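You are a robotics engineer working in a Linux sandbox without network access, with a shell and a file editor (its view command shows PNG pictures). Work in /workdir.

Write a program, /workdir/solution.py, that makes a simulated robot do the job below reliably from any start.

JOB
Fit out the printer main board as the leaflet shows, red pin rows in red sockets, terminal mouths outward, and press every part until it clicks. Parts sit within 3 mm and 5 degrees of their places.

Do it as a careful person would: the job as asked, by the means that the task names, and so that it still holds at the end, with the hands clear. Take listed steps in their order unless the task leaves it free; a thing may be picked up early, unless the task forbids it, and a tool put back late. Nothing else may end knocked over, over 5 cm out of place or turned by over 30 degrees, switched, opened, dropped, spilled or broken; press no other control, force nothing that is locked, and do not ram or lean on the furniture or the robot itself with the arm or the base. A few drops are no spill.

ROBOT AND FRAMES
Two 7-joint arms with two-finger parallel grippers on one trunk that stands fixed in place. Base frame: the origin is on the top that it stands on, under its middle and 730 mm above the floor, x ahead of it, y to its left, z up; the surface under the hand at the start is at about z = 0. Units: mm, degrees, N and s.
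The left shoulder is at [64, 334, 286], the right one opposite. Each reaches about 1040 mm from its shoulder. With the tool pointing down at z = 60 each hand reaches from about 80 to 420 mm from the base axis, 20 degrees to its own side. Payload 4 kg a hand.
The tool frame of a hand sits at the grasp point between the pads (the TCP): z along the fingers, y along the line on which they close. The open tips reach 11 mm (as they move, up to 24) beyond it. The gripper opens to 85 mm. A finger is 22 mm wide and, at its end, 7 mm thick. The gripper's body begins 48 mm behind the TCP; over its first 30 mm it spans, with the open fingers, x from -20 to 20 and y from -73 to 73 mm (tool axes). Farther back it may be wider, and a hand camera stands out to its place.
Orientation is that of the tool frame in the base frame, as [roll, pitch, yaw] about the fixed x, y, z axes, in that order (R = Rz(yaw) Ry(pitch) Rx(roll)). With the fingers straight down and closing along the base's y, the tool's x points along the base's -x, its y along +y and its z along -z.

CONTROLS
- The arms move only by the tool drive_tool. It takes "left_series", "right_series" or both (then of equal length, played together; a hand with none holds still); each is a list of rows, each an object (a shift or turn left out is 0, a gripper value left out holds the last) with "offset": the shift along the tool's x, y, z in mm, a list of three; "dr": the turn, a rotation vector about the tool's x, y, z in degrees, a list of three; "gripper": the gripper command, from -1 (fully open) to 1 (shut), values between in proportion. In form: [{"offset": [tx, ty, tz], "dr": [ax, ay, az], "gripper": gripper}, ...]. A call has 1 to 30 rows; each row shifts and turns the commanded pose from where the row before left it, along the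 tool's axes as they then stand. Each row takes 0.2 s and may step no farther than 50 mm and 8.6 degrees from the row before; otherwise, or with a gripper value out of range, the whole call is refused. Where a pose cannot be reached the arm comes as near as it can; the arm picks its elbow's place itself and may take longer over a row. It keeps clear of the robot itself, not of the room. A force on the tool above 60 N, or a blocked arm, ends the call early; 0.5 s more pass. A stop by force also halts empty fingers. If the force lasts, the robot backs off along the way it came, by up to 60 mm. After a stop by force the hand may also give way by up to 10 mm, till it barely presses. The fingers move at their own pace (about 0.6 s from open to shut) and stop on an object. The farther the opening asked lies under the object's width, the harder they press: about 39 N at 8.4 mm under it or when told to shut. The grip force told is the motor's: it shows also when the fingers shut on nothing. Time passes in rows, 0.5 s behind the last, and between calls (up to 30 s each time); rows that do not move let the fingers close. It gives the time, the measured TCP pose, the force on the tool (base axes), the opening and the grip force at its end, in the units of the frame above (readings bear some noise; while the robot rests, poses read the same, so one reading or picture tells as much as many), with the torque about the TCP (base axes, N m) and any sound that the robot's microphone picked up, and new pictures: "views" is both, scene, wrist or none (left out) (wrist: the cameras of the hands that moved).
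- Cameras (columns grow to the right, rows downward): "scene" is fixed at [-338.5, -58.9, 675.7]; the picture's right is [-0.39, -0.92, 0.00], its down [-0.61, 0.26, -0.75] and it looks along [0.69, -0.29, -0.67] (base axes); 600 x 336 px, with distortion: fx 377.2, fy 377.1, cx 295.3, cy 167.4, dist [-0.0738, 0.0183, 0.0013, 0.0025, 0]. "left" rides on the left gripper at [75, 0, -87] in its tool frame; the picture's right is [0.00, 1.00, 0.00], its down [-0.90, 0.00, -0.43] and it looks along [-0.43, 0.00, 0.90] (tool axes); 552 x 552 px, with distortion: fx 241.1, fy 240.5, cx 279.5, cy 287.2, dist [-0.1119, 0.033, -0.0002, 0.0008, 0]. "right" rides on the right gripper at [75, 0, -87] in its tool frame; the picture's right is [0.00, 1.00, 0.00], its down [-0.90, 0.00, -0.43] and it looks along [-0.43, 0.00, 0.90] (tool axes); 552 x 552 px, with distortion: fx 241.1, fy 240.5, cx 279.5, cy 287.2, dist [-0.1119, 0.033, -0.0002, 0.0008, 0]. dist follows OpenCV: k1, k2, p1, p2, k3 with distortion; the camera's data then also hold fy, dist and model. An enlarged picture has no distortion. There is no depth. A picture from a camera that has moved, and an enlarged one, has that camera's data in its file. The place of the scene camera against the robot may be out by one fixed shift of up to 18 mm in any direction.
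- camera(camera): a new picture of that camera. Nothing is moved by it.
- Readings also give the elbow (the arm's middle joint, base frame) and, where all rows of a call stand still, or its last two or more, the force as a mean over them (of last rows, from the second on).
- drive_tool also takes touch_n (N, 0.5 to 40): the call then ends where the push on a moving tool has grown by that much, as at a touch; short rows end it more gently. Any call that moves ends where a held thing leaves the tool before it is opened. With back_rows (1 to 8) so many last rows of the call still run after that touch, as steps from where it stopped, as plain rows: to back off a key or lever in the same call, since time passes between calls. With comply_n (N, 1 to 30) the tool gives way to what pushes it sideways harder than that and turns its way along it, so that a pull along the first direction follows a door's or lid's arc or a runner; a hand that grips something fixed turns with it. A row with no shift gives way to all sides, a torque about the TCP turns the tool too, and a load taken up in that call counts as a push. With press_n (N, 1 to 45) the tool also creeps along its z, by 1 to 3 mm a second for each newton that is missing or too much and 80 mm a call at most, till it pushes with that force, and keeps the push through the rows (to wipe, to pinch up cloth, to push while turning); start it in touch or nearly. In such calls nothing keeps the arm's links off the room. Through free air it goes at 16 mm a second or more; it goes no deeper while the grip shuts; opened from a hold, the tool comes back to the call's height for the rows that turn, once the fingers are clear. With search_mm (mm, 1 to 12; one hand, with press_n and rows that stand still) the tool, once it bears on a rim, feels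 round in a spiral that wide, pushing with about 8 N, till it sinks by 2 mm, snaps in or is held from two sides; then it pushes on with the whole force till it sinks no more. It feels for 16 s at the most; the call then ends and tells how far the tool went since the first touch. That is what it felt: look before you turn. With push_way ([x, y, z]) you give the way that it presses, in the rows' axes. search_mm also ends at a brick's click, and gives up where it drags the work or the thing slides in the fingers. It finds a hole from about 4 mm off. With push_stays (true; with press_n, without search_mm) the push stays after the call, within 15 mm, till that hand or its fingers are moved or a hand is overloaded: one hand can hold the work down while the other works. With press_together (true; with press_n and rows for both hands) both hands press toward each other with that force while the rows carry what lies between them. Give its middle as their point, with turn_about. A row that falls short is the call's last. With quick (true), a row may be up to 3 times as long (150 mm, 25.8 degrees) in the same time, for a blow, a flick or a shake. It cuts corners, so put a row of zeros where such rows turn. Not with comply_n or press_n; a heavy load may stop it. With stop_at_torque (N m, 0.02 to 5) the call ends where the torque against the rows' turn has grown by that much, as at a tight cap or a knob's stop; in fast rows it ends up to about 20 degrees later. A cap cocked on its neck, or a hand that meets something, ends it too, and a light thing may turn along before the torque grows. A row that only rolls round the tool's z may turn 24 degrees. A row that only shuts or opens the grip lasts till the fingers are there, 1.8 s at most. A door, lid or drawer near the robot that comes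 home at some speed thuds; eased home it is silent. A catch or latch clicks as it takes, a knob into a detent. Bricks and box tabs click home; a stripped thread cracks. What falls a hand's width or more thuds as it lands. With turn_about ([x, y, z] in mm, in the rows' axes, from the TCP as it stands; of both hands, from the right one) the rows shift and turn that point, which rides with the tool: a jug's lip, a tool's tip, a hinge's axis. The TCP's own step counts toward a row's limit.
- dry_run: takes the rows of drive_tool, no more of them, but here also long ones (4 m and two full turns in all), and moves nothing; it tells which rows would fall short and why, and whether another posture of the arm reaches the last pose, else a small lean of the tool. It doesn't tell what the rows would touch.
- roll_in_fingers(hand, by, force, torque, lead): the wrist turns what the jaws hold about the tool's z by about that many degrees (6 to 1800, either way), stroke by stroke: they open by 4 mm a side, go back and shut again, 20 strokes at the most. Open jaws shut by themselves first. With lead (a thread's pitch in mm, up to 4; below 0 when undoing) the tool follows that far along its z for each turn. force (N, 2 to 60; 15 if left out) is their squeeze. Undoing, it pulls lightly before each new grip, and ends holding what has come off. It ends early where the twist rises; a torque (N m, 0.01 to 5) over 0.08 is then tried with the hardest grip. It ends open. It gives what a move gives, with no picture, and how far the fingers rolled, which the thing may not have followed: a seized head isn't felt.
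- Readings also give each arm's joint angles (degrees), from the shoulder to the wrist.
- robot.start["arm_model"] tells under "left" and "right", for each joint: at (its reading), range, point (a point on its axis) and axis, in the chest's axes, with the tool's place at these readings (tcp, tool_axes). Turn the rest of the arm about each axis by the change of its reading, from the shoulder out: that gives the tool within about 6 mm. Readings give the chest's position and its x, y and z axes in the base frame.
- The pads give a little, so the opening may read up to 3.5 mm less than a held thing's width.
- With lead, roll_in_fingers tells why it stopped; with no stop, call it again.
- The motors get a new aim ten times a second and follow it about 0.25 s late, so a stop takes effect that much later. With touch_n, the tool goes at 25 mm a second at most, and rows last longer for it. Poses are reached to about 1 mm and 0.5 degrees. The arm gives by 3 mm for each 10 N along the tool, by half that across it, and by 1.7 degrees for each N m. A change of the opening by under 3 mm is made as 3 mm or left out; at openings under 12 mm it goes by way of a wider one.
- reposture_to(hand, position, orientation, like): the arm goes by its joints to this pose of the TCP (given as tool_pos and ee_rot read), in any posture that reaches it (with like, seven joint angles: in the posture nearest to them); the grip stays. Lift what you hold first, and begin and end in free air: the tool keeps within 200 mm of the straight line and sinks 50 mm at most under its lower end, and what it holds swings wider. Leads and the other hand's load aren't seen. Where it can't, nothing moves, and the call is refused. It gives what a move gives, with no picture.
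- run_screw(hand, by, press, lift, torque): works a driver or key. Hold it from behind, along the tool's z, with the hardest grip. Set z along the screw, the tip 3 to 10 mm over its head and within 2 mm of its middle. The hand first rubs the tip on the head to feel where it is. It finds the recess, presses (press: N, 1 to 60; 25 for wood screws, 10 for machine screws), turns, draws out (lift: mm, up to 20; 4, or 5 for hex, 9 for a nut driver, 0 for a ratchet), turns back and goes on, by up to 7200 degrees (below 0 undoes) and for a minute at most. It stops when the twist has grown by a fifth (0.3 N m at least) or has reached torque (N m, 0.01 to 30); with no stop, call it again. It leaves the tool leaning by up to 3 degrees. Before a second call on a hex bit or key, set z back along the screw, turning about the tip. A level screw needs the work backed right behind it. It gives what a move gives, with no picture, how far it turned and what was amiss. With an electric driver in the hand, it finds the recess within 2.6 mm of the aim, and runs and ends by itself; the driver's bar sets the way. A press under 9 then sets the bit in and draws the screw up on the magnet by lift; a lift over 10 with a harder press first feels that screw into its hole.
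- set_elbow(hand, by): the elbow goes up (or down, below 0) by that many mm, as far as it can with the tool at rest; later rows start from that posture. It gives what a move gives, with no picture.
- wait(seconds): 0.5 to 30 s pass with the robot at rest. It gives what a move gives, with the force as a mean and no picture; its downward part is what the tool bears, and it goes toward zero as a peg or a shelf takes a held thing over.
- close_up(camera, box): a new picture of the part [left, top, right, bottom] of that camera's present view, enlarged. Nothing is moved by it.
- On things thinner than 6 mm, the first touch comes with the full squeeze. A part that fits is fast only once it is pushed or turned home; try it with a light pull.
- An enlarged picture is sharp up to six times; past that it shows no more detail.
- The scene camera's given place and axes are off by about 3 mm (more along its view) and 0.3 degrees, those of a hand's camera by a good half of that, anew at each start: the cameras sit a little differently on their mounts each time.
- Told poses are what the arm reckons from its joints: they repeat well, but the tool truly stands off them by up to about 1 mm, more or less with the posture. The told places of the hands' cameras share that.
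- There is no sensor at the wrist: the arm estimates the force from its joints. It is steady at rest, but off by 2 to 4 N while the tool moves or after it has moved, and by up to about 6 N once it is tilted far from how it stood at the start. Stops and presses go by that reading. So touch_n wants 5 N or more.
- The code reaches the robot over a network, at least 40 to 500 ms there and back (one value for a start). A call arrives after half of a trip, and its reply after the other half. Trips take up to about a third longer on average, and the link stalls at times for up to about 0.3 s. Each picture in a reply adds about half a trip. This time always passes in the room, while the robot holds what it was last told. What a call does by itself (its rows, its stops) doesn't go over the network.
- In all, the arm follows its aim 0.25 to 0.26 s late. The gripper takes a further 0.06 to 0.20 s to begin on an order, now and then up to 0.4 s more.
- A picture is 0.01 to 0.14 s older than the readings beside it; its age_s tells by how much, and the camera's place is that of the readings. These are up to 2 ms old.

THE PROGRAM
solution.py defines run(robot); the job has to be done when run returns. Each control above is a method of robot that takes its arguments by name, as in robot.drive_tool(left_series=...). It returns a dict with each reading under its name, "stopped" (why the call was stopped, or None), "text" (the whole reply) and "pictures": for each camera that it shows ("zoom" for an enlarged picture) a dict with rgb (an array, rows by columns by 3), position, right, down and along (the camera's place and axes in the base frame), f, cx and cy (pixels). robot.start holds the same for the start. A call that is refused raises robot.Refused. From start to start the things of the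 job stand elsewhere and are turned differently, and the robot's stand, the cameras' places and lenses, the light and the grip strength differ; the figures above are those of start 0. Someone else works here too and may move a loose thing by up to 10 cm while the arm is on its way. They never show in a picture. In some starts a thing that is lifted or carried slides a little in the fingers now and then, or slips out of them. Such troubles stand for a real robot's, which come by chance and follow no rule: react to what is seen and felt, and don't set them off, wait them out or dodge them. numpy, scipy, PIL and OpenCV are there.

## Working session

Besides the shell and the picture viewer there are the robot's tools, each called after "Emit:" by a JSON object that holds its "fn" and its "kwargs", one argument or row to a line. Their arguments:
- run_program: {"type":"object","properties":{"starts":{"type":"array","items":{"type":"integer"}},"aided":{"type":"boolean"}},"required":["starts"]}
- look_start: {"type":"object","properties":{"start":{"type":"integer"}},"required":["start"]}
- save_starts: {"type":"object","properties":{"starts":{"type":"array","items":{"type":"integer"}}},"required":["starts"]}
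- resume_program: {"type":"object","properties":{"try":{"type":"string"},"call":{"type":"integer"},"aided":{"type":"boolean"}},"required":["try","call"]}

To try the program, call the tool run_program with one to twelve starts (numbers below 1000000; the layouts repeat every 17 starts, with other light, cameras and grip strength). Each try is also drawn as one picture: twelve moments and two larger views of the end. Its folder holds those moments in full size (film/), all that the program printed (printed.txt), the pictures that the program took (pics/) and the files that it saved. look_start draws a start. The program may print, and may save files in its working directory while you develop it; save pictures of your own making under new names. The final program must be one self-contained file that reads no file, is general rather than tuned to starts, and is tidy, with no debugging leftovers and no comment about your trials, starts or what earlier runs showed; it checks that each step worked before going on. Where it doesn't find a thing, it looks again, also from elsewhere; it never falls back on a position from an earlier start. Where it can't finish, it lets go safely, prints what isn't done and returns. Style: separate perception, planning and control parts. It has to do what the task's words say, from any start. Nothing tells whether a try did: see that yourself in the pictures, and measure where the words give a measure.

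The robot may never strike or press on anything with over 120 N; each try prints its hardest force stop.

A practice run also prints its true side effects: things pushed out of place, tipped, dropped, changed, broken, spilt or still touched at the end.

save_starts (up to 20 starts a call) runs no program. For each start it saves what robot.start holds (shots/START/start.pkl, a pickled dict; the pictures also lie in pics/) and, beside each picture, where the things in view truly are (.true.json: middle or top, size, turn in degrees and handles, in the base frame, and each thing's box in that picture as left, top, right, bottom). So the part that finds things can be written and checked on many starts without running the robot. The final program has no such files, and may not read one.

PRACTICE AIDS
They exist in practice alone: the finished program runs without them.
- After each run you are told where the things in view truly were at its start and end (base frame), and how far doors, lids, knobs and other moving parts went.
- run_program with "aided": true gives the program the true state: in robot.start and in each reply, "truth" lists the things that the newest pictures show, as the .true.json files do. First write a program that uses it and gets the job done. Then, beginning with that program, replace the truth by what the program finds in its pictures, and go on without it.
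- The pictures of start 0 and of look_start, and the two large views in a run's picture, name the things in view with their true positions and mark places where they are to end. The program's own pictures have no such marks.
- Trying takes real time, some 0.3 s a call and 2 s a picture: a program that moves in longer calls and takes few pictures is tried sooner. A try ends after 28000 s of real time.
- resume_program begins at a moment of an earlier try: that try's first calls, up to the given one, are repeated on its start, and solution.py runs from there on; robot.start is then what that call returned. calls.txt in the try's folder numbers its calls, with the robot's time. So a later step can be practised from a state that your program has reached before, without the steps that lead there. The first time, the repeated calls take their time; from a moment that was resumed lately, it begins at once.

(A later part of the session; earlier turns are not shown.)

```bash
cd /workdir; cat src/65_crew.py src/70_scout.py src/90_job.py
```

```text
# ======================================================================
# Control: the two arms together
# ======================================================================

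class Crew:
    """One arm works at a time, while the other one waits out of the way."""

    def __init__(self, robot, world):
        self.link, self.world = Link(robot), world
        self.arms = {name: Arm(self.link, name) for name in HANDS}
        self.watch = None           # on the leaflet, once it has been found
        self.parked = {name: arm.reach.postures(PARKED[name], world.room)[0][0] for name, arm in self.arms.items()}

    def other(self, arm):
        return self.arms[HANDS[1 - HANDS.index(arm.name)]]

    def obstacles(self, arm, *without):
        """What an arm has to keep clear of once the other one is parked."""
        other = self.other(arm)
        return self.world.obstacles(*without) + other.reach.body(other.posture if self.is_parked(other) else self.parked[other.name])

    def is_parked(self, arm):
        return np.abs(arm.posture - self.parked[arm.name]).max() < np.radians(8)

    def park(self, arm):
        if not self.is_parked(arm):
            self.move(arm, self.parked[arm.name])

    def rise(self, arm):
        """From its start, take a hand over the leaflet, away from the wall and up above the things on the bench."""
        x, y, z = arm.aim[:3, 3]
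        share = 190 / max(BENCH[:3, 1] @ (x, y, 0), 190)
        for place in ((x, y, max(z, LEAFLET_CLEAR_AT)), (x * share, y * share, max(z, SURVEY_HEIGHT))):
            if np.linalg.norm(place - arm.aim[:3, 3]) > 1:
                arm.slide(frame(arm.aim[:3, :3], place), 30)

    def move(self, arm, posture):
        other = self.other(arm)
        obstacles = self.world.obstacles(arm.held) + self.world.unexplored + other.reach.body(other.posture)
        way = arm.reach.path(arm.posture, posture, obstacles, arm.body())
        if way is None:
            ends = arm.posture, self.parked[arm.name], posture
            legs = [arm.reach.path(a, b, obstacles, arm.body()) for a, b in zip(ends, ends[1:])]
            if not all(legs):
                raise Setback(f"no free way for the {arm.name} arm")
            way = legs[0] + legs[1]
        for q in way:
            arm.swing(q)

    def travel(self, arm, posture):
        self.park(self.other(arm))
        self.move(arm, posture)

    def picture(self, arm, place, radius):
        """A picture of a place from where an arm stands."""
        view, other = arm.look(place, radius), self.other(arm)
        view.arms = view.fingers + (arm.reach.limbs(arm.posture) + other.reach.body(other.posture)).grown(10)
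        return view

    def scene(self):
        view = View(undistorted(self.link.call("camera", camera="scene")["pictures"]["scene"]))
        view.arms = sum((arm.reach.body(arm.posture) for arm in self.arms.values()), Boxes())
        return view

    def mind_leaflet(self):
        if self.watch and self.watch.has_moved(self.scene()):
            self.world.leaflet = leaflet_boxes(self.watch.pose).grown(4)

    def look(self, place, radius, distance, earlier=(), arms=None, slant=25, normal=None):
        """A picture of a place from a viewpoint that adds to the earlier ones."""
        options = []
        if not earlier:
            self.mind_leaflet()
        for arm in arms or self.arms.values():
            found = viewpoints(arm.reach, arm.posture, place, min(radius / 3, 12), distance,
                               self.obstacles(arm), self.world.unexplored, arm.body(), earlier, slant, normal)
            options += [(cost + 2 * (not self.is_parked(self.other(arm))), arm, q) for cost, q in found[:3]]
        for _, arm, posture in sorted(options, key=lambda option: option[0]):
            try:
                self.travel(arm, posture)
            except Setback:
                continue
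            return self.picture(arm, place, radius)
        raise Setback("no viewpoint on the place")




# ======================================================================
# Control: looking for things
# ======================================================================

BENCH_PLACES = [on_bench(u, v, 15) for v, way in ((120, 1), (-110, -1)) for u in range(110, 700, 170)[::way]]


class Scout:
    """Takes the cameras round and keeps the world up to date."""

    def __init__(self, crew):
        self.crew, self.world = crew, crew.world
        self.astray = []            # things that are not where they were last seen

    def from_station(self, hand, station, targets, radius):
        arm = self.crew.arms[hand]
        T = frame(pointing_down(225), on_bench(*station, SURVEY_HEIGHT + 10))
        postures, _ = arm.reach.postures(T, self.crew.obstacles(arm) + self.world.unexplored, arm.posture)
        if not len(postures):
            raise Setback("there is no posture for a view from above")
        self.crew.travel(arm, postures[0])
        return [self.crew.picture(arm, on_bench(*target), radius) for target in targets]

    def overview(self, aside):
        """Four pictures of the whole bench from above, a pair of the leaflet, and one of the scene."""
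        views = self.from_station("right", aside + (540, -10), [(540, -40, 10), (330, -40, 10)], 220)
        pair = self.from_station("left", aside + (360, 100), [(380, 220, 100)], 290)
        scene = self.crew.scene()
        pair += self.from_station("left", aside + (250, 70), [(380, 220, 100)], 290)
        views += self.from_station("left", aside + (190, -10), [(150, -40, 10), (380, -40, 10)], 220)
        return views, pair, scene

    def find_fixtures(self, views, pair, scene):
        """Find the leaflet and the work board in an overview, with the cameras as they are known by now."""
        for view in views + pair:
            view.correct(self.crew.arms[view.hand].mount_error)
        leaflet, agreement = find_leaflet(pair)
        work_board, share = find_work_board(views)
        if agreement < 0.3 or share < 0.2:
            raise Setback("the leaflet or the work board does not show")
        self.crew.watch = LeafletWatch(along_foot(leaflet, views + pair), scene)
        self.world.leaflet = leaflet_boxes(self.crew.watch.pose)
        self.world.put(self.world.the(WORK_BOARD) or Thing(WORK_BOARD, work_board), work_board)

    def leads(self, views, colour, closely=False):
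        """Patches of a colour that nothing known accounts for; those on top of the large things count only if asked."""
        things = (self.world.lookalikes([colour, GREEN] if colour == LIME else [colour]) if closely
                  else self.world.solids(self.world.the(WORK_BOARD)))
        return [lead for view in views for lead in find_leads(view, cell_boxes() + self.world.leaflet + things.grown(3), colour)]

    def calibrate(self, arm, place):
        """Find the main board near a place, and from it how the arm's camera sits on its mount."""
        views, board, arm.mount_error = [], self.world.the(BOARD), np.eye(4)
        for distance, slant in ((220, 25), (260, 35), (190, 40), (220, 10), (200, 30), (240, 20)):
            views.append(self.crew.look(place, 95, distance, views, [arm], slant))
            if len(views) >= 4:
                error, fit = calibrate(views, (board or recognise(BOARD, views, place)).pose)
                if fit.support > 0.28:
                    arm.mount_error = error
                    self.world.put(board or Thing(BOARD, fit.pose), self.world.settled(BOARD, fit.pose))
                    return
        raise Setback("the main board is not where it seemed to be")

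    def begin(self, aside):
        """Get to know the bench and both cameras, and find the parts; the first views are taken aside by so much."""
        views, pair, scene = self.overview(np.array(aside))
        self.find_fixtures(views, pair, scene)
        place = densest_place(self.leads(views, RED))
        if place is None:
            raise Setback("the main board does not show")
        self.world.unexplored = Boxes.spanning([(-900, 900, -900, 900, 0, 75)])
        self.calibrate(self.crew.arms["left"], place)
        self.world.unexplored = Boxes.spanning([(-900, 900, -900, 900, 0, LOOSE_THINGS_TOP)])
        self.calibrate(self.crew.arms["right"], self.world.the(BOARD).middle - 10 * Z)
        self.find_fixtures(views, pair, scene)
        self.follow_leads(views)

    def examine(self, place, kinds, closely=False):
        """Look at a place from several sides, and note the part of one of these kinds that is there, if any."""
        views, large, normal = [], BRIDGE in kinds, None
        others = (self.world.lookalikes([mark for kind in kinds for mark in kind.marks]) if closely
                  else self.world.solids(self.world.the(WORK_BOARD)))
        while len(views) < 4:
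            try:
                views.append(self.crew.look(place, 105 if large else 38, 220 if large else 165, views, normal=normal))
            except Setback:
                break
            if len(views) < 2:
                continue
            best = max((recognise(kind, views, place, others) for kind in kinds), key=lambda sighting: sighting.merit)
            if best.credible and (len(views) == 4 or best.clear and (best.sure or len(views) == 3)):
                self.world.put(Thing(best.kind, best.pose), self.world.settled(best.kind, best.pose))
                return True
            if best.match < 0.45 or best.support < 0.07 * len(views):
                break
            place, normal = apply(best.pose, best.kind.shape.middle), None if best.clear else best.pose[:3, 1]
        return False

    def follow_leads(self, views, closely=False, in_vain=()):
        """Examine what shows in some views until no part is missing; gives the leads that came to nothing."""
        def kinds_for(lead):
            return [kind for kind in CUES[lead.colour]
                    if kind in self.world.missing() and (kind is BRIDGE) == (lead.colour == ORANGE and lead.area > 900)]

        in_vain, most = list(in_vain), len(in_vain) + 3 * len(views)
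        while self.world.missing() and len(in_vain) < most:
            tries = {colour: sum(old.colour == colour for old in in_vain) for colour in CUES if self.world.missing() & set(CUES[colour])}
            leads = (lead for colour in sorted(tries, key=tries.get)
                     for lead in sorted(self.leads(views, colour, closely), key=lambda lead: -lead.strength)
                     if kinds_for(lead) and all(old.colour != colour or np.linalg.norm(old.place - lead.place) > 12 for old in in_vain))
            lead = next(leads, None)
            if lead is None:
                break
            if not self.examine(lead.place, kinds_for(lead), closely):
                in_vain.append(lead)
        return in_vain

    def search(self, kind, places, slant):
        """Look over one place after another until no part of a kind is missing."""
        in_vain = []
        for place in places:
            if kind in self.world.missing():
                with contextlib.suppress(Setback):
                    in_vain = self.follow_leads([self.crew.look(place, 160, 280, slant=slant)], True, in_vain)

    def find_part(self, part):
        """Look for a part where it went astray, and around there."""
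        place = np.append(part.middle[:2], min(part.middle[2], 30))
        self.search(part.kind, [place], 10)
        if part.kind in self.world.missing():
            self.examine(place, [part.kind], True)
        self.search(part.kind, sorted(BENCH_PLACES, key=lambda other: np.linalg.norm(other - place))[:4], 15)

    def find_board(self):
        """Find the main board anew, with all that is fitted on it."""
        board, views = self.world.the(BOARD), []
        for distance in (300, 260, 230):
            views.append(self.crew.look(board.middle, 190, distance, views, slant=15))
        riders = sum((thing.solid for thing in self.world.things if thing.seat), Boxes()).at(inverse(board.pose))
        seen = find_shifted(BOARD, board.pose, views, riders)
        if not seen.as_expected:
            seen = recognise(BOARD, views, board.middle)
        if not seen.as_expected:
            raise Setback("the main board does not show", board)
        self.world.put(board, self.world.settled(BOARD, seen.pose))

    def note_astray(self, things):
        for thing in dict.fromkeys(things):
            if thing in self.world.loose():
                self.world.things.remove(thing)
            self.astray.append(thing)

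    def provide(self, kind):
        """Find again what has gone astray, and tell whether a loose part of a kind could be found."""
        while self.astray:
            thing = self.astray.pop(0)
            if thing not in self.world.things:
                self.find_part(thing)
            else:
                self.find_board()
        for slant in (10, 35):
            if not self.world.loose(kind):
                self.search(kind, BENCH_PLACES, slant)
        self.crew.mind_leaflet()
        return bool(self.world.loose(kind))


# ======================================================================
# Control: the job
# ======================================================================

MOST_TRANSFERS, MOST_SETBACKS = 24, 12       # for one seat


class Fitter:
    """Goes through the leaflet's steps, and makes up for setbacks."""

    def __init__(self, robot):
        self.world = World()
        self.crew = Crew(robot, self.world)
        self.scout = Scout(self.crew)
        self.handler = Handler(self.crew, self.scout)

    def is_filled(self, seat):
        return any(thing.seat is seat for thing in self.world.things)

    def plan(self, seat, failures):
        """The next transfer toward filling a seat, with the widest margins that allow one."""
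        self.world.settle()
        for leeway in (0.0, 1.5, 3.0):
            self.world.leeway = leeway
            transfer = Planner(self.crew, seat, failures).next_transfer()
            if transfer:
                return transfer
        raise Setback(f"there is no way to take the {seat.kind.name}", *self.world.loose(seat.kind))

    def fill(self, seat):
        """Bring a part into a seat, by as many transfers as that takes."""
        failures, setbacks, presses, snaps = [], 0, 0, self.crew.link.snaps
        for _ in range(MOST_TRANSFERS):
            transfer = None
            try:
                if not (self.scout.provide(seat.kind) or self.scout.provide(seat.kind)):
                    print(f"No {seat.kind.name} shows.")
                    return
                home, begun = (self.world.standing_in(seat, highest) for highest in (2.5, seat.depth - 1))
                if home and self.crew.link.snaps > snaps:
                    self.world.note_home(seat, *home)
                elif begun and presses < 2:
                    presses += 1
                    self.handler.drive_home(seat, *begun, snaps)
                else:
                    transfer = self.plan(seat, failures)
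                    self.handler.carry_out(transfer, regrip=setbacks < 3)
            except Setback as setback:
                print(f"Setback: {setback}.")
                self.scout.note_astray(setback.astray)
                failures, setbacks = failures + [transfer] * bool(transfer), setbacks + 1
            if self.is_filled(seat) or setbacks == MOST_SETBACKS:
                return

    def survey(self):
        for arm in self.crew.arms.values():
            self.crew.rise(arm)
        for aside in ((0, 0), (-20, 20), (-30, -10)):
            try:
                self.scout.begin(aside)
                return True
            except Setback as setback:
                print(f"Setback: {setback}.")
        return False

    def fit_out(self):
        """Fill the seats in the leaflet's order, as far as that can be done."""
        for seat in STEPS if self.survey() else ():
            self.fill(seat)
            if not self.is_filled(seat):
                return

    def finish(self):
        """Let go of anything that is still held, take the hands away and say what isn't done."""
        for arm in self.crew.arms.values():
            if arm.held:
                self.handler.leave(arm)
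            with contextlib.suppress(Setback):
                self.crew.park(arm)
        left_out = [seat.kind.name for seat in STEPS if not self.is_filled(seat)]
        print(f"Not fitted: {', '.join(left_out)}." if left_out else "All parts are fitted.")


def run(robot):
    fitter = Fitter(robot)
    try:
        fitter.fit_out()
    finally:
        fitter.finish()
```

```bash
cd /workdir; sed -n 76,142p src/27_find.py; grep -n "rests" src/*.py
```

```text
    return best


def track(kind, T, view, axes, sway, others, steps=None):
    """A thing as one view shows it near the pose T, from which it may have slid and turned in a plane.

    The plane's normal is the last of the axes. The sway is how far the thing is commonly off along each of them, by
    how many degrees it tips out of the plane, and by how many it turns in it. The more it is to have moved, the
    more proof that takes. A thing that cannot slide about is looked for only at some steps along the axes.
    """
    shape, middle = kind.shape, apply(T, kind.shape.middle)
    evidence = Evidence(view, shape, middle)

    def sighted(start, millimetres, degrees):
        both = np.kron(np.eye(2), axes)
        prior = T, both @ weight_of(millimetres, (sway[3], sway[3], degrees)) @ both.T
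        return Sighting(kind, Fit(shape, start, [view], (2.2, 1.3, 0.7, 0.4), others, prior), [evidence], others)

    def searched(degrees, spins):
        slides = np.array(list(itertools.product(*[np.linspace(-1, 1, 13)] * 2, spins)))
        R = Rotation.from_rotvec(np.outer(slides[:, 2] * min(9 / shape.radius, 0.6), axes[:, 2])).as_matrix()
        places = middle + 9 * slides[:, :2] @ axes[:, :2].T
        scores = scored([evidence], [evidence.blurred(0.9)], R @ T[:3, :3], places)
        i = np.argmax(scores - 0.1 * np.abs(scores.max()) * np.sum(slides ** 2, axis=1))
        return sighted(frame(R[i]) @ moved(T, places[i] @ R[i] - middle), (4, 4, sway[2]), degrees)

    if steps is not None:
        return max((sighted(moved(T, axes @ step), sway[:3], sway[4]) for step in steps),
                   key=lambda sighting: sighting.support * sighting.match)
    near = sighted(T, sway[:3], sway[4])
    still = np.linalg.norm(apply(near.pose, shape.middle) - middle) < 1.2
    if still and near.sure:
        return near
    doubt = 1.5 if still else 1.0
    options = [(near, 1), (searched(sway[4], [0]), doubt), (searched(20, np.linspace(-1, 1, 11)), 1.4 * doubt)]
    return max((option for option in options if option[0] is near or option[0].credible),
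               key=lambda option: option[0].merit / option[1])[0]


def find_shifted(kind, T, views, riders):
    """A large flat thing, with some boxes that ride on it, which has slid and turned from the pose T, maybe onto another level."""
    shape = kind.shape
    evidence = [Evidence(view, shape, apply(T, shape.middle)) for view in views]

    def best_near(T, reach, step, degrees):
        steps = np.arange(-reach, reach + step / 2, step)
        grid = np.array(list(itertools.product(steps, steps, np.linspace(-degrees, degrees, 13))))
        R, places = turns(2, np.radians(grid[:, 2])) @ T[:3, :3], apply(T, shape.middle) + grid * (1, 1, 0)
        i = np.argmax(scored(evidence, [e.blurred(0.85 * step) for e in evidence], R, places))
        return frame(R[i], places[i] - R[i] @ shape.middle)

    starts = [T] + [frame(aligning(T[:3, 2], Z) @ T[:3, :3], (*T[:2, 3], level)) for level in (0, WORK_BOARD_SIZE[2])]
    poses = [best_near(best_near(start, reach, 6, 24), 7.2, 1.2, 5) for start in starts for reach in (36, 120)]
    return max((Sighting(kind, Fit(shape, T, views, (3, 2, 1, 0.6, 0.4), riders.at(T)), evidence, riders.at(T)) for T in poses),
               key=lambda sighting: sighting.merit)


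def lined_up(shape, T, view, reach, others=Boxes()):
    """The pose T, shifted across a view to where the shape's colours fit best."""
    middle = apply(T, shape.middle)
    evidence = Evidence(view, shape, middle, others)
    steps = np.linspace(-reach, reach, 21)
    shifts = np.array(list(itertools.product(steps, steps))) @ aligning(Z, middle - view.eye)[:, :2].T
    scores = evidence.scores(evidence.blurred(reach / 8), np.tile(T[:3, :3], (len(shifts), 1, 1)), middle + shifts)
    return moved(T, shifts[np.argmax(scores)])


src/12_parts.py:18:    def __init__(self, name, shape, body, pins=(), marks=(), period=360, twins=(), rests=(Z,), ways=ANY_WAY,
src/12_parts.py:23:        self.twins, self.rests, self.ways, self.reverse, self.front = twins, rests, ways, reverse, front
src/12_parts.py:61:                marks=(colour,), period=180, rests=[Z, Y, -Y, X, -X, -Z], reverse=half_turn(Z), front=front)
src/12_parts.py:74:              (BLUE, RED), rests=[Z, turn(Y, 104.4) @ Z, turn(Y, -104.4) @ Z, turn(X, 107.1) @ Z, turn(X, -107.1) @ Z, -Z],
src/12_parts.py:79:             (NAVY,), rests=[Z, turn(Y, 82.6) @ Z, turn(Y, -82.6) @ Z, -Z], reverse=half_turn(Z))
src/12_parts.py:88:           [span(40, 40, 0, 14)], [], (BLACK,), 90, rests=[Z, X, -X, Y, -Y, -Z], reverse=half_turn(X, 6.85))
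src/25_fit.py:125:    rotations = np.concatenate([UPRIGHT @ aligning(rest, Z) for rest in kind.rests])
src/30_world.py:128:    up = max((T[:3, :3] @ rest for rest in kind.rests), key=lambda way: way[2])
src/50_grips.py:65:        for rest in self.kind.rests:
src/55_plan.py:219:        (poses, costs), steps = self.spread_out(part, aligning(part.kind.rests[side], Z)), self.next_steps[side]
src/55_plan.py:238:                tipped, height = aligning(up, part.kind.rests[side]), WORK_BOARD_SIZE[2]
src/55_plan.py:298:        taking = grips.costs + grips.on_sides[np.argmax(np.array(part.kind.rests) @ part.pose[2, :3])][0]
```

```bash
cd /workdir; cat src/55_plan.py
```

```text
# ======================================================================
# Planning: transfers
# ======================================================================

ONE_MORE = 4.0          # the cost of any transfer besides the one into the seat
LAST_RESORT = 30.0      # that of a rough grip; a drag, or moving a neighbour out of the way, costs yet more


class Stop:
    """A tool pose at which a part is taken or left; it is reached from a posture that lies by a height along a way from it."""

    def __init__(self, tool, way, height, posture, strain):
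        self.tool, self.way, self.height, self.posture, self.cost = tool, way, height, posture, strain_cost(strain)


class Transfer:
    """One arm takes a part in one grip and leaves it at a goal pose: on a level, or in a carrier's seat."""

    def __init__(self, arm, part, grip, pick, put, goal, cost, seat=None, carrier=None):
        self.arm, self.part, self.grip, self.pick, self.put, self.goal = arm, part, grip, pick, put, goal
        self.seat, self.carrier = seat, carrier
        self.cost = cost + pick.cost + put.cost + joint_travel(pick.posture, put.posture) / 2
        self.way = None         # the postures that carry the part from above the pick to above the put


class Drag(Transfer):
    """The shut fingers bear on a part with the edge of their pads, and draw it along the level that it lies on."""


def strain_cost(strain):
    return 0.4 * strain


def cheapest(options):
    """Best-first search. An option is a cost with a transfer, or a least cost with a generator of finer options."""
    heap, order = [], itertools.count()
    while not isinstance(options, Transfer):
        for cost, option in options:
            if np.isfinite(cost):
                heapq.heappush(heap, (cost, next(order), option))
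        if not heap:
            return None
        options = heapq.heappop(heap)[2]
    return options


class Planner:
    """Finds the next transfer toward filling a seat, in the world as it is known just now."""

    def __init__(self, crew, seat, failures=()):
        self.crew, self.world, self.seat, self.failures = crew, crew.world, seat, failures
        self.arms, self.carrier = list(crew.arms.values()), self.world.the(seat.carrier)
        self.free_spots, self.lying_poses = functools.cache(self.free_spots), functools.cache(self.lying_poses)

    def next_transfer(self):
        parts = self.world.loose(self.seat.kind)
        return cheapest([(0, self.into_seat(part)) for part in parts] + [(2 * ONE_MORE, self.detours(parts))])

    def loose_near(self, places, reach):
        return [thing for thing in self.world.loose() if thing.kind is not BRIDGE
                and any(0 < np.linalg.norm(thing.middle - place) < reach + thing.kind.shape.radius for place in places)]

    def detours(self, parts):
        """Ways to get some parts to where they can be taken for the seat, or to clear the seat if it is hemmed in."""
        if any(self.next_steps):
            yield from ((2 * ONE_MORE, self.onto_level(part)) for part in parts)
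            neighbours = self.loose_near([part.middle for part in parts], 45)
        else:
            parts, neighbours = self.loose_near([apply(self.carrier.pose, self.seat.poses[0][:3, 3])], 60), []
        drag_cost = 2 * LAST_RESORT + ONE_MORE * sum(isinstance(failure, Drag) for failure in self.failures)
        yield from ((LAST_RESORT, self.into_the_open(part, LAST_RESORT)) for part in parts)
        yield from ((drag_cost, self.dragged(part, drag_cost)) for part in parts)
        yield from ((2.4 * LAST_RESORT, self.into_the_open(thing, 2.4 * LAST_RESORT)) for thing in neighbours)

    def obstacles(self, *without):
        return sum((arm.reach.base for arm in self.arms), self.world.obstacles(*without))

    def stop(self, arm, T, boxes, part, ways, near=None):
        """How an arm, with boxes that ride with its tool, comes to the pose T along one of some ways; None if it can't."""
        obstacles, all_round = self.crew.obstacles(arm, part), self.crew.obstacles(arm) + self.world.unexplored
        postures = arm.reach.postures(T, obstacles, near)[0][:4]
        for way in ways if len(postures) else ():
            heights = np.arange(20, 141, 10)
            raised = boxes.at([moved(T, height * way) for height in heights])
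            passes, stays = (raised.clearances(others + arm.reach.base, 15).reshape(len(heights), -1).min(axis=1) > room
                             for others, room in ((obstacles, 1.5), (all_round, TRAVEL_MARGIN + 2)))
            for height in heights[np.logical_and.accumulate(passes) & stays][:1]:
                for q, strain in zip(postures, arm.reach.strain(postures)):
                    for share in (0.5, 1):
                        q = None if q is None else arm.reach.follow(q, moved(T, share * height * way))
                    if q is not None and arm.reach.slack(q[None], all_round)[0] > 0:
                        return Stop(T, way, height, q, strain)
        return None

    def pick_stop(self, arm, part, grip):
        T = part.pose @ grip.tool
        return self.stop(arm, T, grip.hand(True), part, ways_out(T))

    def put_stop(self, arm, kind, grip, goal, part=None, way=None, near=None):
        T = goal @ grip.tool
        return self.stop(arm, T, grip.hand(False) + kind.solid.at(grip.hold), part, ways_out(T) if way is None else [way], near)

    def carried(self, transfer):
        """A transfer with its way through the air, if there is one; the higher that is, the more it costs."""
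        arm, part, grip = transfer.arm, transfer.part, transfer.grip
        transfer.way = arm.reach.path(transfer.pick.posture, transfer.put.posture, self.crew.obstacles(arm, part) + self.world.unexplored,
                                      hand_boxes(grip.width) + part.kind.solid.at(grip.hold), LOW_WAYS)
        if transfer.way:
            yield transfer.cost + max(arm.reach.kin.forward(np.array(transfer.way))[2][:, 2, 3].max() - 150, 0) / 100, transfer

    def families(self, part, grips, which, extra):
        """Some grips on a part by families: the least cost in each, its most promising grips and their costs so far."""
        up = part.pose[2, :3]
        room = grips.heights(which, up) + part.pose[2, 3]
        room[:, :2] -= self.world.level_under(part.solid.corners()).min()
        costs = grips.costs[which] + extra + lean_cost(-grips.tools[which, :3, 2] @ up)
        for failure in self.failures:
            if failure.part.kind is part.kind:
                costs += ONE_MORE * (np.sum(grips.holds[which, :3, :3] * failure.grip.hold[:3, :3], axis=(1, 2)) > 2.95)
        over_bench = costs + crowding_cost(np.minimum(room, 6))
        room[:, 2:] -= WORK_BOARD_SIZE[2]
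        over_board = costs + crowding_cost(np.minimum(room, 6))
        few = np.union1d(grips.best_of_families(which, over_bench, 30), grips.best_of_families(which, over_board, 40))
        for family in np.unique(grips.families[which[few]]):
            some = few[grips.families[which[few]] == family]
            yield over_bench[some].min(), which[some], costs[some]

    def sockets(self):
        """The ways into the seat: the part's pose in it, the grips that can put it there and their costs."""
        return [(self.carrier.pose @ pose, *seat_grips(self.seat, index)) for index, pose in enumerate(self.seat.poses)]

    def seat_crowding(self, which, goal, part=None):
        grips, way = grips_of(self.seat.kind), goal[:3, 2]
        return (grips.crowding(which, goal, self.obstacles(part, self.carrier), False, way)
                + grips.crowding(which, goal, self.carrier.solid, False, way) / 4)

    def into_seat(self, part):
        grips = grips_of(part.kind)

        def by_family(which, costs, goal):
            costs = costs + grips.crowding(which, part.pose, self.obstacles(part), True) + self.seat_crowding(which, goal, part)
            for arm in self.arms:
                yield costs.min(), by_arm(arm, grips[which[costs.argmin()]], costs.min(), goal)

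        def by_arm(arm, grip, cost, goal):
            pick = self.pick_stop(arm, part, grip)
            put = pick and self.put_stop(arm, part.kind, grip, goal, part, goal[:3, 2], pick.posture)
            if put:
                transfer = Transfer(arm, part, grip, pick, put, goal, cost, self.seat, self.carrier)
                yield transfer.cost, self.carried(transfer)

        for goal, allowed, extra in self.sockets():
            for least, which, costs in self.families(part, grips, allowed, extra):
                yield least + 1.5, by_family(which, costs, goal)

    def last_steps(self, taking):
        """The best grips into the seat, given each grip's cost of taking the part: cost, grip and arms."""
        grips, options, steps = grips_of(self.seat.kind), [], []
        for goal, which, costs in self.sockets():
            costs = costs + grips.costs[which] + taking[which]
            few = grips.best_of_families(which, costs, 12)
            which, costs = which[few], costs[few] + self.seat_crowding(which[few], goal)
            options += [(costs[i], grips[which[i]], goal) for i in grips.best_of_families(which, costs, 1)]
        for cost, grip, goal in sorted(options, key=lambda option: option[0]):
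            if steps and cost > min(step[0] for step in steps) + 1.5:
                break
            puts = [(arm, self.put_stop(arm, self.seat.kind, grip, goal, way=goal[:3, 2])) for arm in self.arms]
            steps += [(cost + put.cost, grip, [arm]) for arm, put in puts if put]
        return steps

    def next_steps(self):
        """For each side that the part may lie on, the best grips to go on with: cost of all that follows, grip, arms."""
        grips = grips_of(self.seat.kind)
        steps = last = [self.last_steps(taking) for taking, _, _ in grips.on_sides]
        for _ in range(2):
            onward = [putting + min((step[0] for step in some), default=np.inf)
                      for (_, putting, _), some in zip(grips.on_sides, steps)]
            steps = []
            for (taking, _, _), own in zip(grips.on_sides, last):
                costs = ONE_MORE + 3 + grips.costs + taking + np.min(onward, axis=0)
                some = own + [(costs[i], grips[i], self.arms) for i in grips.best_of_families(grips.every, costs, 1)[:4]]
                some.sort(key=lambda step: step[0])
                steps.append([step for step in some[:6] if step[0] < some[0][0] + 2])
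        return steps

    def free_spots(self, part):
        """Places on the work board with room to set a part down, and their costs."""
        board, (length, width, height) = self.world.the(WORK_BOARD), WORK_BOARD_SIZE
        spots = apply(board.pose, [(x, y, height) for x in np.arange(-length / 2 + 30, length / 2 - 29, 20)
                                   for y in np.arange(-width / 2 + 30, width / 2 - 29, 20)])
        room = (self.world.solids(part, board) + board.solid[1:]).distances(spots).min(axis=1) - min(part.kind.shape.radius, 30)
        costs = 30 / np.clip(room, 1, 45) + np.linalg.norm(spots - part.middle, axis=1) / 400
        kept = []
        for i in np.argsort(costs):
            if room[i] > 10 and all(np.linalg.norm(spots[i] - spots[k]) > 35 for k in kept):
                kept.append(i)
        return spots[kept], costs[kept]

    def awkwardness(self, arms, part, grip, poses, picking):
        """A rough cost of a grip on a part at each of many poses: how near things are, and how the arm is strained."""
        tools, boxes = poses @ grip.tool, grip.hand(picking)
        room = boxes.at(tools).clearances(self.obstacles(part), 12).reshape(len(tools), len(boxes))
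        costs = crowding_cost(np.minimum(room + np.repeat([2, 0], [2, len(boxes) - 2]), 12))
        free = np.isfinite(costs)
        costs[free] += strain_cost(np.min([arm.reach.least_strains(tools[free]) for arm in arms], axis=0))
        return costs

    def spread_out(self, part, R):
        """Poses of a part at the free spots, turned by R and then every way about the vertical, and their costs."""
        (spots, costs), spins = self.free_spots(part), UPRIGHT[::5]
        poses = np.array([lying(part.kind, spin @ R, spot) for spot in spots for spin in spins]).reshape(-1, 4, 4)
        return poses, np.repeat(costs, len(spins))

    def lying_poses(self, part, side):
        """The best poses of a part on one of its sides to go on from: cost, pose and the step that follows."""
        (poses, costs), steps = self.spread_out(part, aligning(part.kind.rests[side], Z)), self.next_steps[side]
        onward = np.array([costs + cost - 0.5 + self.awkwardness(arms, part, grip, poses, True) for cost, grip, arms in steps])
        costs, which = onward.min(axis=0), onward.argmin(axis=0)
        return [(costs[i], poses[i], steps[which[i]]) for i in np.argsort(costs)[:200] if np.isfinite(costs[i])]

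    def onto_level(self, part):
        """Ways to set a part down on a side and at a place from which its seat is nearer."""
        grips = grips_of(part.kind)

        def by_family(side, which, costs, onward):
            costs = costs + grips.crowding(which, part.pose, self.obstacles(part), True)
            best = which[costs.argmin()]
            for arm in self.arms:
                yield costs.min() + onward, by_arm(arm, side, grips[best], grips.on_sides[side][2][best], costs.min())

        def by_arm(arm, side, grip, up, cost):
            pick = self.pick_stop(arm, part, grip)
            places = self.lying_poses(part, side) if pick else ()
            if places:
                tipped, height = aligning(up, part.kind.rests[side]), WORK_BOARD_SIZE[2]
                goals = np.array([lying(part.kind, T[:3, :3] @ tipped, (*apply(T, part.kind.shape.middle)[:2], height))
                                  for _, T, _ in places])
                costs = cost - 0.5 + self.awkwardness([arm], part, grip, goals, False) + [place[0] for place in places]
                costs[[distance_between(goal, part.pose) < 15 and angle_between(goal, part.pose) < 20 for goal in goals]] = np.inf
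                for i in np.argsort(costs)[:12]:
                    yield costs[i] + pick.cost + 0.3, by_goal(arm, grip, pick, goals[i], costs[i], *places[i][1:])

        def by_goal(arm, grip, pick, goal, cost, landed, step):
            put = self.put_stop(arm, part.kind, grip, goal, part, near=pick.posture)
            with self.world.supposing(part, landed):
                leads_on = put and any(self.pick_stop(next_arm, part, step[1]) for next_arm in step[2])
            if leads_on:
                transfer = Transfer(arm, part, grip, pick, put, goal, cost - put.cost)
                yield transfer.cost, self.carried(transfer)

        for side, ((_, putting, _), steps) in enumerate(zip(grips.on_sides, self.next_steps)):
            for least, which, costs in self.families(part, grips, grips.every, putting + ONE_MORE) if steps else ():
                yield least + steps[0][0] + 1.5, by_family(side, which, costs, steps[0][0] + 1.5)

    def into_the_open(self, part, extra):
        """Ways to take a part in any grip and leave it, no matter how it falls, at a free spot somewhere else."""
        grips = rough_grips(part)

        def by_family(which, costs):
            costs = costs + grips.crowding(which, part.pose, self.obstacles(part), True, -part.pose[:3, :3] @ grips.holds[which[0], 2, :3])
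            for arm in self.arms:
                yield costs.min() + 2, by_arm(arm, grips[which[costs.argmin()]], costs.min())

        def by_arm(arm, grip, cost):
            pick = self.pick_stop(arm, part, grip)
            if pick:
                goals, costs = self.spread_out(part, part.pose[:3, :3])
                lowest = (grip.hand(False).at(grip.tool).corners() @ part.pose[2, :3]).min() + goals[:, 2, 3]
                goals[:, 2, 3] += np.maximum(WORK_BOARD_SIZE[2] + 2 - lowest, 0)
                costs = cost + costs + self.awkwardness([arm], part, grip, goals, False)
                costs[np.linalg.norm(goals[:, :3, 3] - part.pose[:3, 3], axis=1) < 70] = np.inf
                for i in np.argsort(costs)[:12]:
                    yield costs[i] + pick.cost, by_goal(arm, grip, pick, goals[i], costs[i])

        def by_goal(arm, grip, pick, goal, cost):
            put = self.put_stop(arm, part.kind, grip, goal, part, near=pick.posture)
            if put:
                transfer = Transfer(arm, part, grip, pick, put, goal, cost - put.cost)
                yield transfer.cost, self.carried(transfer)

        for least, which, costs in self.families(part, grips, grips.every, extra) if grips else ():
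            yield least + 2, by_family(which, costs)

    def dragged(self, part, extra):
        """Ways to draw a part along and turn it under the finger tips, in one stroke or more, to where the pads can take it."""
        grips, hand, obstacles = grips_of(part.kind), hand_boxes(0), self.obstacles(part)
        top = shift(*part.kind.body.at(part.pose).corners()[:, :2].mean(axis=0), part.solid.corners()[:, 2].max())
        moves = [move for move in itertools.product((3, 12, 25, 45, 70), range(0, 360, 20), range(-80, 81, 20)) if move[0] > 3 or move[2]]
        tracks = np.array([[top @ frame(turn(Z, share * spin), share * length * turn(Z, heading) @ X) @ inverse(top)
                            for share in np.linspace(0, 1, 7)] for length, heading, spin in moves])
        room = part.solid.at(shift(z=2) @ tracks).clearances(obstacles, 3).reshape(*tracks.shape[:2], -1).min(axis=2)
        stays_level = self.world.level_under((tracks[:, -1] @ top)[:, :3, 3]) == self.world.level_under(top[:3, 3])
        free = stays_level & (room.min(axis=1) > np.minimum(room[:, 0], 1) - 1.5)
        tracks, costs = tracks[free], extra + np.abs(moves)[free] @ (1 / 50, 0, 1 / 60) + np.maximum(2 - room[free], 0).mean(axis=1)
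        taking = grips.costs + grips.on_sides[np.argmax(np.array(part.kind.rests) @ part.pose[2, :3])][0]
        costs += np.min([taking[i] + self.awkwardness(self.arms, part, grips[i], tracks[:, -1] @ part.pose, True)
                         for i in grips.best_of_families(grips.every, taking, 1)[:24]], axis=0)

        def by_track(track, least):
            for yaw, lean in itertools.product(range(0, 360, 15), (12, -12, 20, -20, 32, -32)):
                tool = top @ on_finger_tips(yaw, lean)
                room = hand.at(track @ tool).clearances(obstacles, 6).reshape(len(track), -1) + 1.5
                cost = least + crowding_cost(room).max() / 2 + abs(lean) / 15
                for arm in self.arms:
                    yield cost, by_arm(arm, tool, track[-1], cost)

        def by_arm(arm, tool, move, cost):
            pick = self.stop(arm, tool, hand, part, [Z])
            put = pick and self.stop(arm, move @ tool, hand, part, [Z], pick.posture)
            if put and arm.reach.follow(pick.posture, moved(put.tool, pick.height * Z)) is not None:
                drag = Drag(arm, part, Grip(inverse(tool) @ part.pose, 0, 0, False), pick, put, move @ part.pose, cost)
                yield drag.cost, drag

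        for i, strokes in itertools.product(np.argsort(costs)[:12], (1, 2, 3)):
            cost = costs[i] + ONE_MORE * (strokes - 1)
            yield cost, by_track(tracks[i, :1 + 6 // strokes], cost)

    def press_stop(self, part, point):
        """An arm and a stop for pressing a point of a part home with the tips of the shut fingers; None if there is none."""
        options, hand = [], hand_boxes(0)
        for yaw, lean, arm in itertools.product(range(0, 360, 45), (0, 15, -15, 30, -30), self.arms):
            T = part.pose @ shift(*point) @ on_finger_tips(yaw, lean)
            cost = crowding_cost(hand.at(T).clearances(self.obstacles(part), 6)[None])[0] + abs(lean) / 5 + yaw % 90 / 45
            stop = cost < min((option[0] for option in options), default=np.inf) and self.stop(arm, T, hand, part, [part.pose[:3, 2]])
            if stop:
                options.append((cost + stop.cost + joint_travel(stop.posture, arm.posture), arm, stop))
        return min(options, key=lambda option: option[0])[1:] if options else None


def on_finger_tips(yaw, lean):
    """The tool pose in which the tips of the shut fingers bear on the origin from above: flat, or with an edge if they lean."""
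    return frame(pointing_down(yaw, lean)) @ shift(PAD_HALF_WIDTH * np.sign(lean), 0, -tip_reach(0))


def ways_out(T):
    """The ways in which a hand at the pose T can leave a part that lies between its pads: upward, or backward."""
    upward = unit(Z - T[2, 1] * T[:3, 1])
    return upward, unit(upward - T[:3, 2]), -T[:3, 2]


def lying(kind, R, spot):
    """The pose of a part, turned by R, whose middle is above a spot and whose lowest corner is level with it."""
    middle, lowest = R @ kind.shape.middle, (kind.solid.corners() @ R[2]).min()
    return frame(R, np.subtract(spot, (middle[0], middle[1], lowest)))
```

```bash
cd /workdir; cat src/50_grips.py; sed -n 115,140p src/25_fit.py
```

```text
# ======================================================================
# Planning: grips
# ======================================================================

SIDE_GAP = 3.0          # between each pad and the part, on the way in and out
TIPS = (0, 6, 12)       # degrees by which a part may be left to drop onto its side


class Grip:
    """A part's pose in the tool frame, with the opening in the grip and on the way in."""

    def __init__(self, hold, width, opening, square):
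        self.hold, self.tool, self.width, self.opening = hold, inverse(hold), width, opening
        self.square = square        # whether the pads lie flat on two of the part's sides

    def hand(self, picking):
        """The room that the hand takes as it closes on the part, or as it lets go of it."""
        return hand_boxes(self.width, self.opening if picking else self.width + 2 * SIDE_GAP)

    def squeezed(self, hold, middle):
        """The pose in the tool frame that a part takes as the pads close on it: square with them, and midway between."""
        R = aligning(hold[:3, :3] @ self.hold[1, :3], Y) @ hold[:3, :3]
        return frame(R, np.where(Y, apply(self.hold, middle), apply(hold, middle)) - R @ middle)


class Grips:
    """Many ways in which the pads can take a kind of part.

    Each has a cost that grows as the pads hold less surely, the tool's slant from the part's axis, and a family of
    grips that differ from it only by a shift.
    """

    def __init__(self, kind, rows, square):
        rows = [(frame(turn(Z, roll)) @ holds, *rest) for holds, *rest in rows for roll in (0, 180)]
        self.holds, self.widths, self.openings, self.costs, self.slants = map(np.concatenate, zip(*rows))
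        self.families = np.repeat(np.arange(len(rows)), [len(row[0]) for row in rows])
        self.kind, self.square, self.tools, self.every = kind, square, np.linalg.inv(self.holds), np.arange(len(self.holds))

    def __getitem__(self, i):
        return Grip(self.holds[i], self.widths[i], self.openings[i], self.square)

    def by_width(self, which):
        """Masks that split some grips into groups of one width, each with one of its grips."""
        sizes = self.widths[which] + 1j * self.openings[which]
        return [(sizes == size, self[which[i]]) for size, i in zip(*np.unique(sizes, return_index=True))]

    def heights(self, which, ups):
        """For some grips and upward ways in the part's frame, how far above the part's origin each box of the hand is."""
        result = np.zeros((len(which), len(hand_boxes(0))))
        for some, grip in self.by_width(which):
            holds, boxes = self.holds[which[some]], grip.hand(False)
            up = (holds[:, :3, :3] @ np.broadcast_to(ups, (len(which), 3))[some, :, None])[..., 0]
            result[some] = up @ boxes.middle.T - np.abs(up) @ boxes.half.T - np.sum(up * holds[:, :3, 3], axis=1)[:, None]
        return result

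    def on_sides(self):
        """For each side that the part may lie on in the open: each grip's cost of taking it, and of setting it down.

        It may be set down a little tipped, which spares the hand some lean; its upward way then comes third.
        """
        corners, ahead, result = self.kind.solid.corners(), self.tools[:, :3, 2], []
        for rest in self.kind.rests:
            away = unit(ahead - np.outer(ahead @ rest, rest))
            ups, costs = np.array([unit(rest - np.tan(np.radians(tip)) * away) for tip in TIPS]), []
            for tip, up in zip(TIPS, ups):
                room = self.heights(self.every, up) - (up @ corners.T).min(axis=1)[:, None]
                room[:, :2] -= 1
                costs.append(crowding_cost(np.minimum(room, 6)) + lean_cost(-np.sum(ahead * up, axis=1)) + (tip / 10) ** 2)
            result.append((costs[0], np.min(costs, axis=0), ups[np.argmin(costs, axis=0), self.every]))
        return result

    def crowding(self, which, pose, obstacles, picking, way=Z):
        """For some grips on the part at a pose, a cost for the hand's nearness to things on its way in or out."""
        costs = np.zeros(len(which))
        near = obstacles[obstacles.distances(pose[:3, 3])[0] < 330]
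        for group, grip in self.by_width(which):
            boxes = grip.hand(picking)
            for height in (0, 12, 30):
                some = np.nonzero(group & np.isfinite(costs))[0]
                room = boxes.at(moved(pose, height * way) @ self.tools[which[some]]).clearances(near, 6)
                costs[some] = np.maximum(costs[some], crowding_cost(room.reshape(len(some), len(boxes))))
        return costs

    def best_of_families(self, which, costs, count):
        """The places in a selection of grips of the few cheapest ones in each family, the cheapest first."""
        order = np.lexsort((costs, self.families[which]))
        families = self.families[which[order]]
        order = order[(np.arange(len(order)) - np.searchsorted(families, families) < count) & np.isfinite(costs[order])]
        return order[np.argsort(costs[order])]


def lean_cost(uprightness):
    """A cost for the tool's lean, from its cosine."""
    return (np.degrees(np.arccos(np.clip(uprightness, -1, 1))) / 58) ** 6


def crowding_cost(room):
    """From the room that each box of a hand has (pads first), a cost, which is endless if they would touch."""
    pads, rest = room[:, :2].min(axis=1), room[:, 2:].min(axis=1)
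    return np.where((pads > 0.3) & (rest > 1.5), 0.8 / np.maximum(pads + 0.5, 0.1) + 2.5 / np.maximum(rest, 0.1), np.inf)


def from_side(kind, closing, angle):
    """The grips that close along one of the part's axes and come from one direction."""
    across, corners, cell = np.cross(closing, Z), kind.solid.corners(), max(0.5, kind.shape.radius / 80)
    a, z = np.meshgrid(*(np.arange((corners @ way).min() + cell / 2, (corners @ way).max(), cell) for way in (across, Z)))
    cells = a.reshape(-1, 1) * across + z.reshape(-1, 1) * Z
    thickness, firm = (np.max((boxes.distances(cells) == 0) * 2 * (boxes.half @ closing), axis=1)
                       for boxes in (kind.solid, kind.body))
    ahead = turn(closing, angle) @ -Z
    side = np.cross(closing, ahead)
    s, t = cells @ side, cells @ ahead
    first, last = t[thickness > 0].min(), t[thickness > 0].max()
    middles, tips = np.arange(-26, 27, 2.0), np.arange(first + 2, min(last + 2, first + 26), 1.0)

    def under_pad(weights, margin):
        return (weights * (np.abs(s - middles[:, None]) < PAD_HALF_WIDTH + margin)) @ (t[:, None] < tips + margin)

    width, patch, deep, lever = np.zeros((4, len(middles), len(tips)))
    for level in np.unique(thickness[thickness > 0]):
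        met, face = under_pad(1.0 * (thickness == level), 1.7) > 0, 1.0 * (firm > level - 0.5)
        count = under_pad(face, -1)
        width[met], patch[met], deep[met] = level, count[met] * cell ** 2, under_pad(face, -3)[met] * cell ** 2
        lever[met] = (under_pad(face * (cells @ across), -1) / np.maximum(count, 1))[met]
    i, j = np.nonzero((patch > 5) & (width < FULL_OPENING - 10))
    holds = np.tile(frame(np.stack([side, closing, ahead])), (len(i), 1, 1))
    holds[:, 0, 3], holds[:, 2, 3] = -middles[i], tip_reach(width[i, j]) - tips[j]
    centring = (middles[i] - kind.shape.middle @ side) / PAD_HALF_WIDTH
    costs = 45 / (patch + deep)[i, j] + (lever[i, j] / 5) ** 2 + 0.5 * centring ** 2
    return holds, width[i, j], np.full(len(i), thickness.max() + 2 * SIDE_GAP), costs, np.full(len(i), abs(angle))


@functools.cache
def grips_of(kind):
    """The grips that lie flat on two sides of a kind of part."""
    return Grips(kind, [from_side(kind, closing, angle) for closing in (X, Y) for angle in np.arange(-172.5, 181, 7.5)], True)


def rough_grips(part):
    """Grips from all around on a part as it lies, also over its edges, which do to get it out of a corner."""
    kind, up, rows = part.kind, part.pose[2, :3], []
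    level = kind.shape.boxes.at(part.pose).corners()[:, 2].min()
    points, flat = kind.shape.skin[0], min(np.eye(3), key=lambda axis: abs(axis @ up))
    start = np.degrees(np.arctan2(*(part.pose[:3, :3] @ flat)[1::-1]))
    for yaw, tilt, lean in itertools.product(range(0, 180, 15), (0, -12, 12, -24, 24), range(-60, 61, 12)):
        R = turn(Z, start + yaw) @ turn(X, 180 + tilt) @ turn(Y, lean)
        p = (apply(part.pose, points) - part.middle) @ R
        spread = np.abs(p[:, 1]).max() + SIDE_GAP + PAD_THICKNESS
        deepest = (part.middle[2] - level - 1 - spread * abs(R[2, 1]) - PAD_HALF_WIDTH * abs(R[2, 0])) / -R[2, 2]
        found = []
        for aside, less, gap in itertools.product((0, -6, 6), (0, 4), (SIDE_GAP, SIDE_GAP / 2)):
            tip = min(deepest + aside * R[2, 0] / -R[2, 2], p[:, 2].max(), p[:, 2].min() + 24) - less
            under = p[(np.abs(p[:, 0] - aside) < PAD_HALF_WIDTH - 1) & (p[:, 2] < tip - 0.7)]
            if len(under) < len(p) / 3:
                continue
            low, high = under[:, 1].min(), under[:, 1].max()
            ends = under[under[:, 1] > high - 0.8], under[under[:, 1] < low + 0.8]
            if min((end @ R[2]).max() for end in ends) + part.middle[2] < level + 2.8:
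                continue        # a pad would ride up over so low an edge
            skew, middle = np.degrees(np.arccos(unit(ends[0].mean(axis=0) - ends[1].mean(axis=0))[1])), (low + high) / 2
            width = 2 * np.ceil(np.abs(p[:, 1] - middle).max())
            tool = frame(R, part.middle + R @ (aside, middle, tip - tip_reach(width)))
            cost = (skew / 18) ** 2 + len(p) / len(under) + (tilt / 15) ** 2 + 3 / gap + (min(yaw % 90, -yaw % 90) / 25) ** 2
            if skew < 35 and width + 2 * gap < FULL_OPENING:
                found.append((inverse(tool) @ part.pose, width, width + 2 * gap, cost, 90))
        if found:
            rows.append([np.array(column) for column in zip(*found)])
    return Grips(kind, rows, False) if rows else None


@functools.cache
def seat_grips(seat, pose_index):
    """The grips whose pads stay clear of the bare carrier when a part is in a seat, and their costs."""
    grips, pose = grips_of(seat.kind), seat.poses[pose_index]
    which = np.nonzero(grips.slants <= seat.slant)[0]
    solid = seat.carrier.solid.grown(0.8) + Boxes.spanning([(-200, 200, -200, 200, -20, 0)])
    room = np.full((len(which), 3), 6.0)
    for some, grip in grips.by_width(which):
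        room[some, :2] = grip.hand(False)[:2].at(pose @ grips.tools[which[some]]).clearances(solid, 6).reshape(-1, 2)
    costs = crowding_cost(room) + (grips.slants[which] / 16) ** 2 + 0.5 * (grips.slants[which] > 0)
    return which[np.isfinite(costs)], costs[np.isfinite(costs)]

def placed(kind, evidence, rotations, place):
    """Some rotations, each with the places of the middle that the kind's colours suggest, and their scores."""
    R = np.tile(rotations, (len(kind.marks), 1, 1))
    p = np.concatenate([centred_on(colour, kind.shape, evidence, rotations, place) for colour in kind.marks])
    return R, p, scored(evidence, [e.blurred(kind.shape.radius / 10) for e in evidence], R, p)


def resting_poses(kind, evidence, place):
    """The few poses of a thing that lies on one of its sides which explain the views' colours best."""
    rotations = np.concatenate([UPRIGHT @ aligning(rest, Z) for rest in kind.rests])
    R, p, _ = distinct(kind, *placed(kind, evidence, rotations, place), 10, 25)
    return [frame(r, middle - r @ kind.shape.middle) for r, middle in zip(R, p)]


def rough_poses(kind, evidence, place):
    """The few poses of a thing that lies in any way which explain the views' colours best."""
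    random, shape = np.random.default_rng(2), kind.shape
    size, slack = shape.radius, 0.9 + shape.radius / 22
    R, p, score = placed(kind, evidence, kind.ways, place)
    for count, apart, blur, rounds in ((48, 17, size / 14, ((slack, 7), (slack / 2, 7), (slack / 3, 5))),
                                       (14, 20, size / 30, ((0.8, 5), (0.5, 4), (0.4, 3), (0.3, 2), (0.2, 1.5)))):
        R, p, score = distinct(kind, R, p, score, count, apart)
        weights, tries, rows = [e.blurred(blur) for e in evidence], 40, np.arange(len(R))
        for step, degrees in rounds:
            shifts = random.normal(0, step, (len(R), tries, 3))
```

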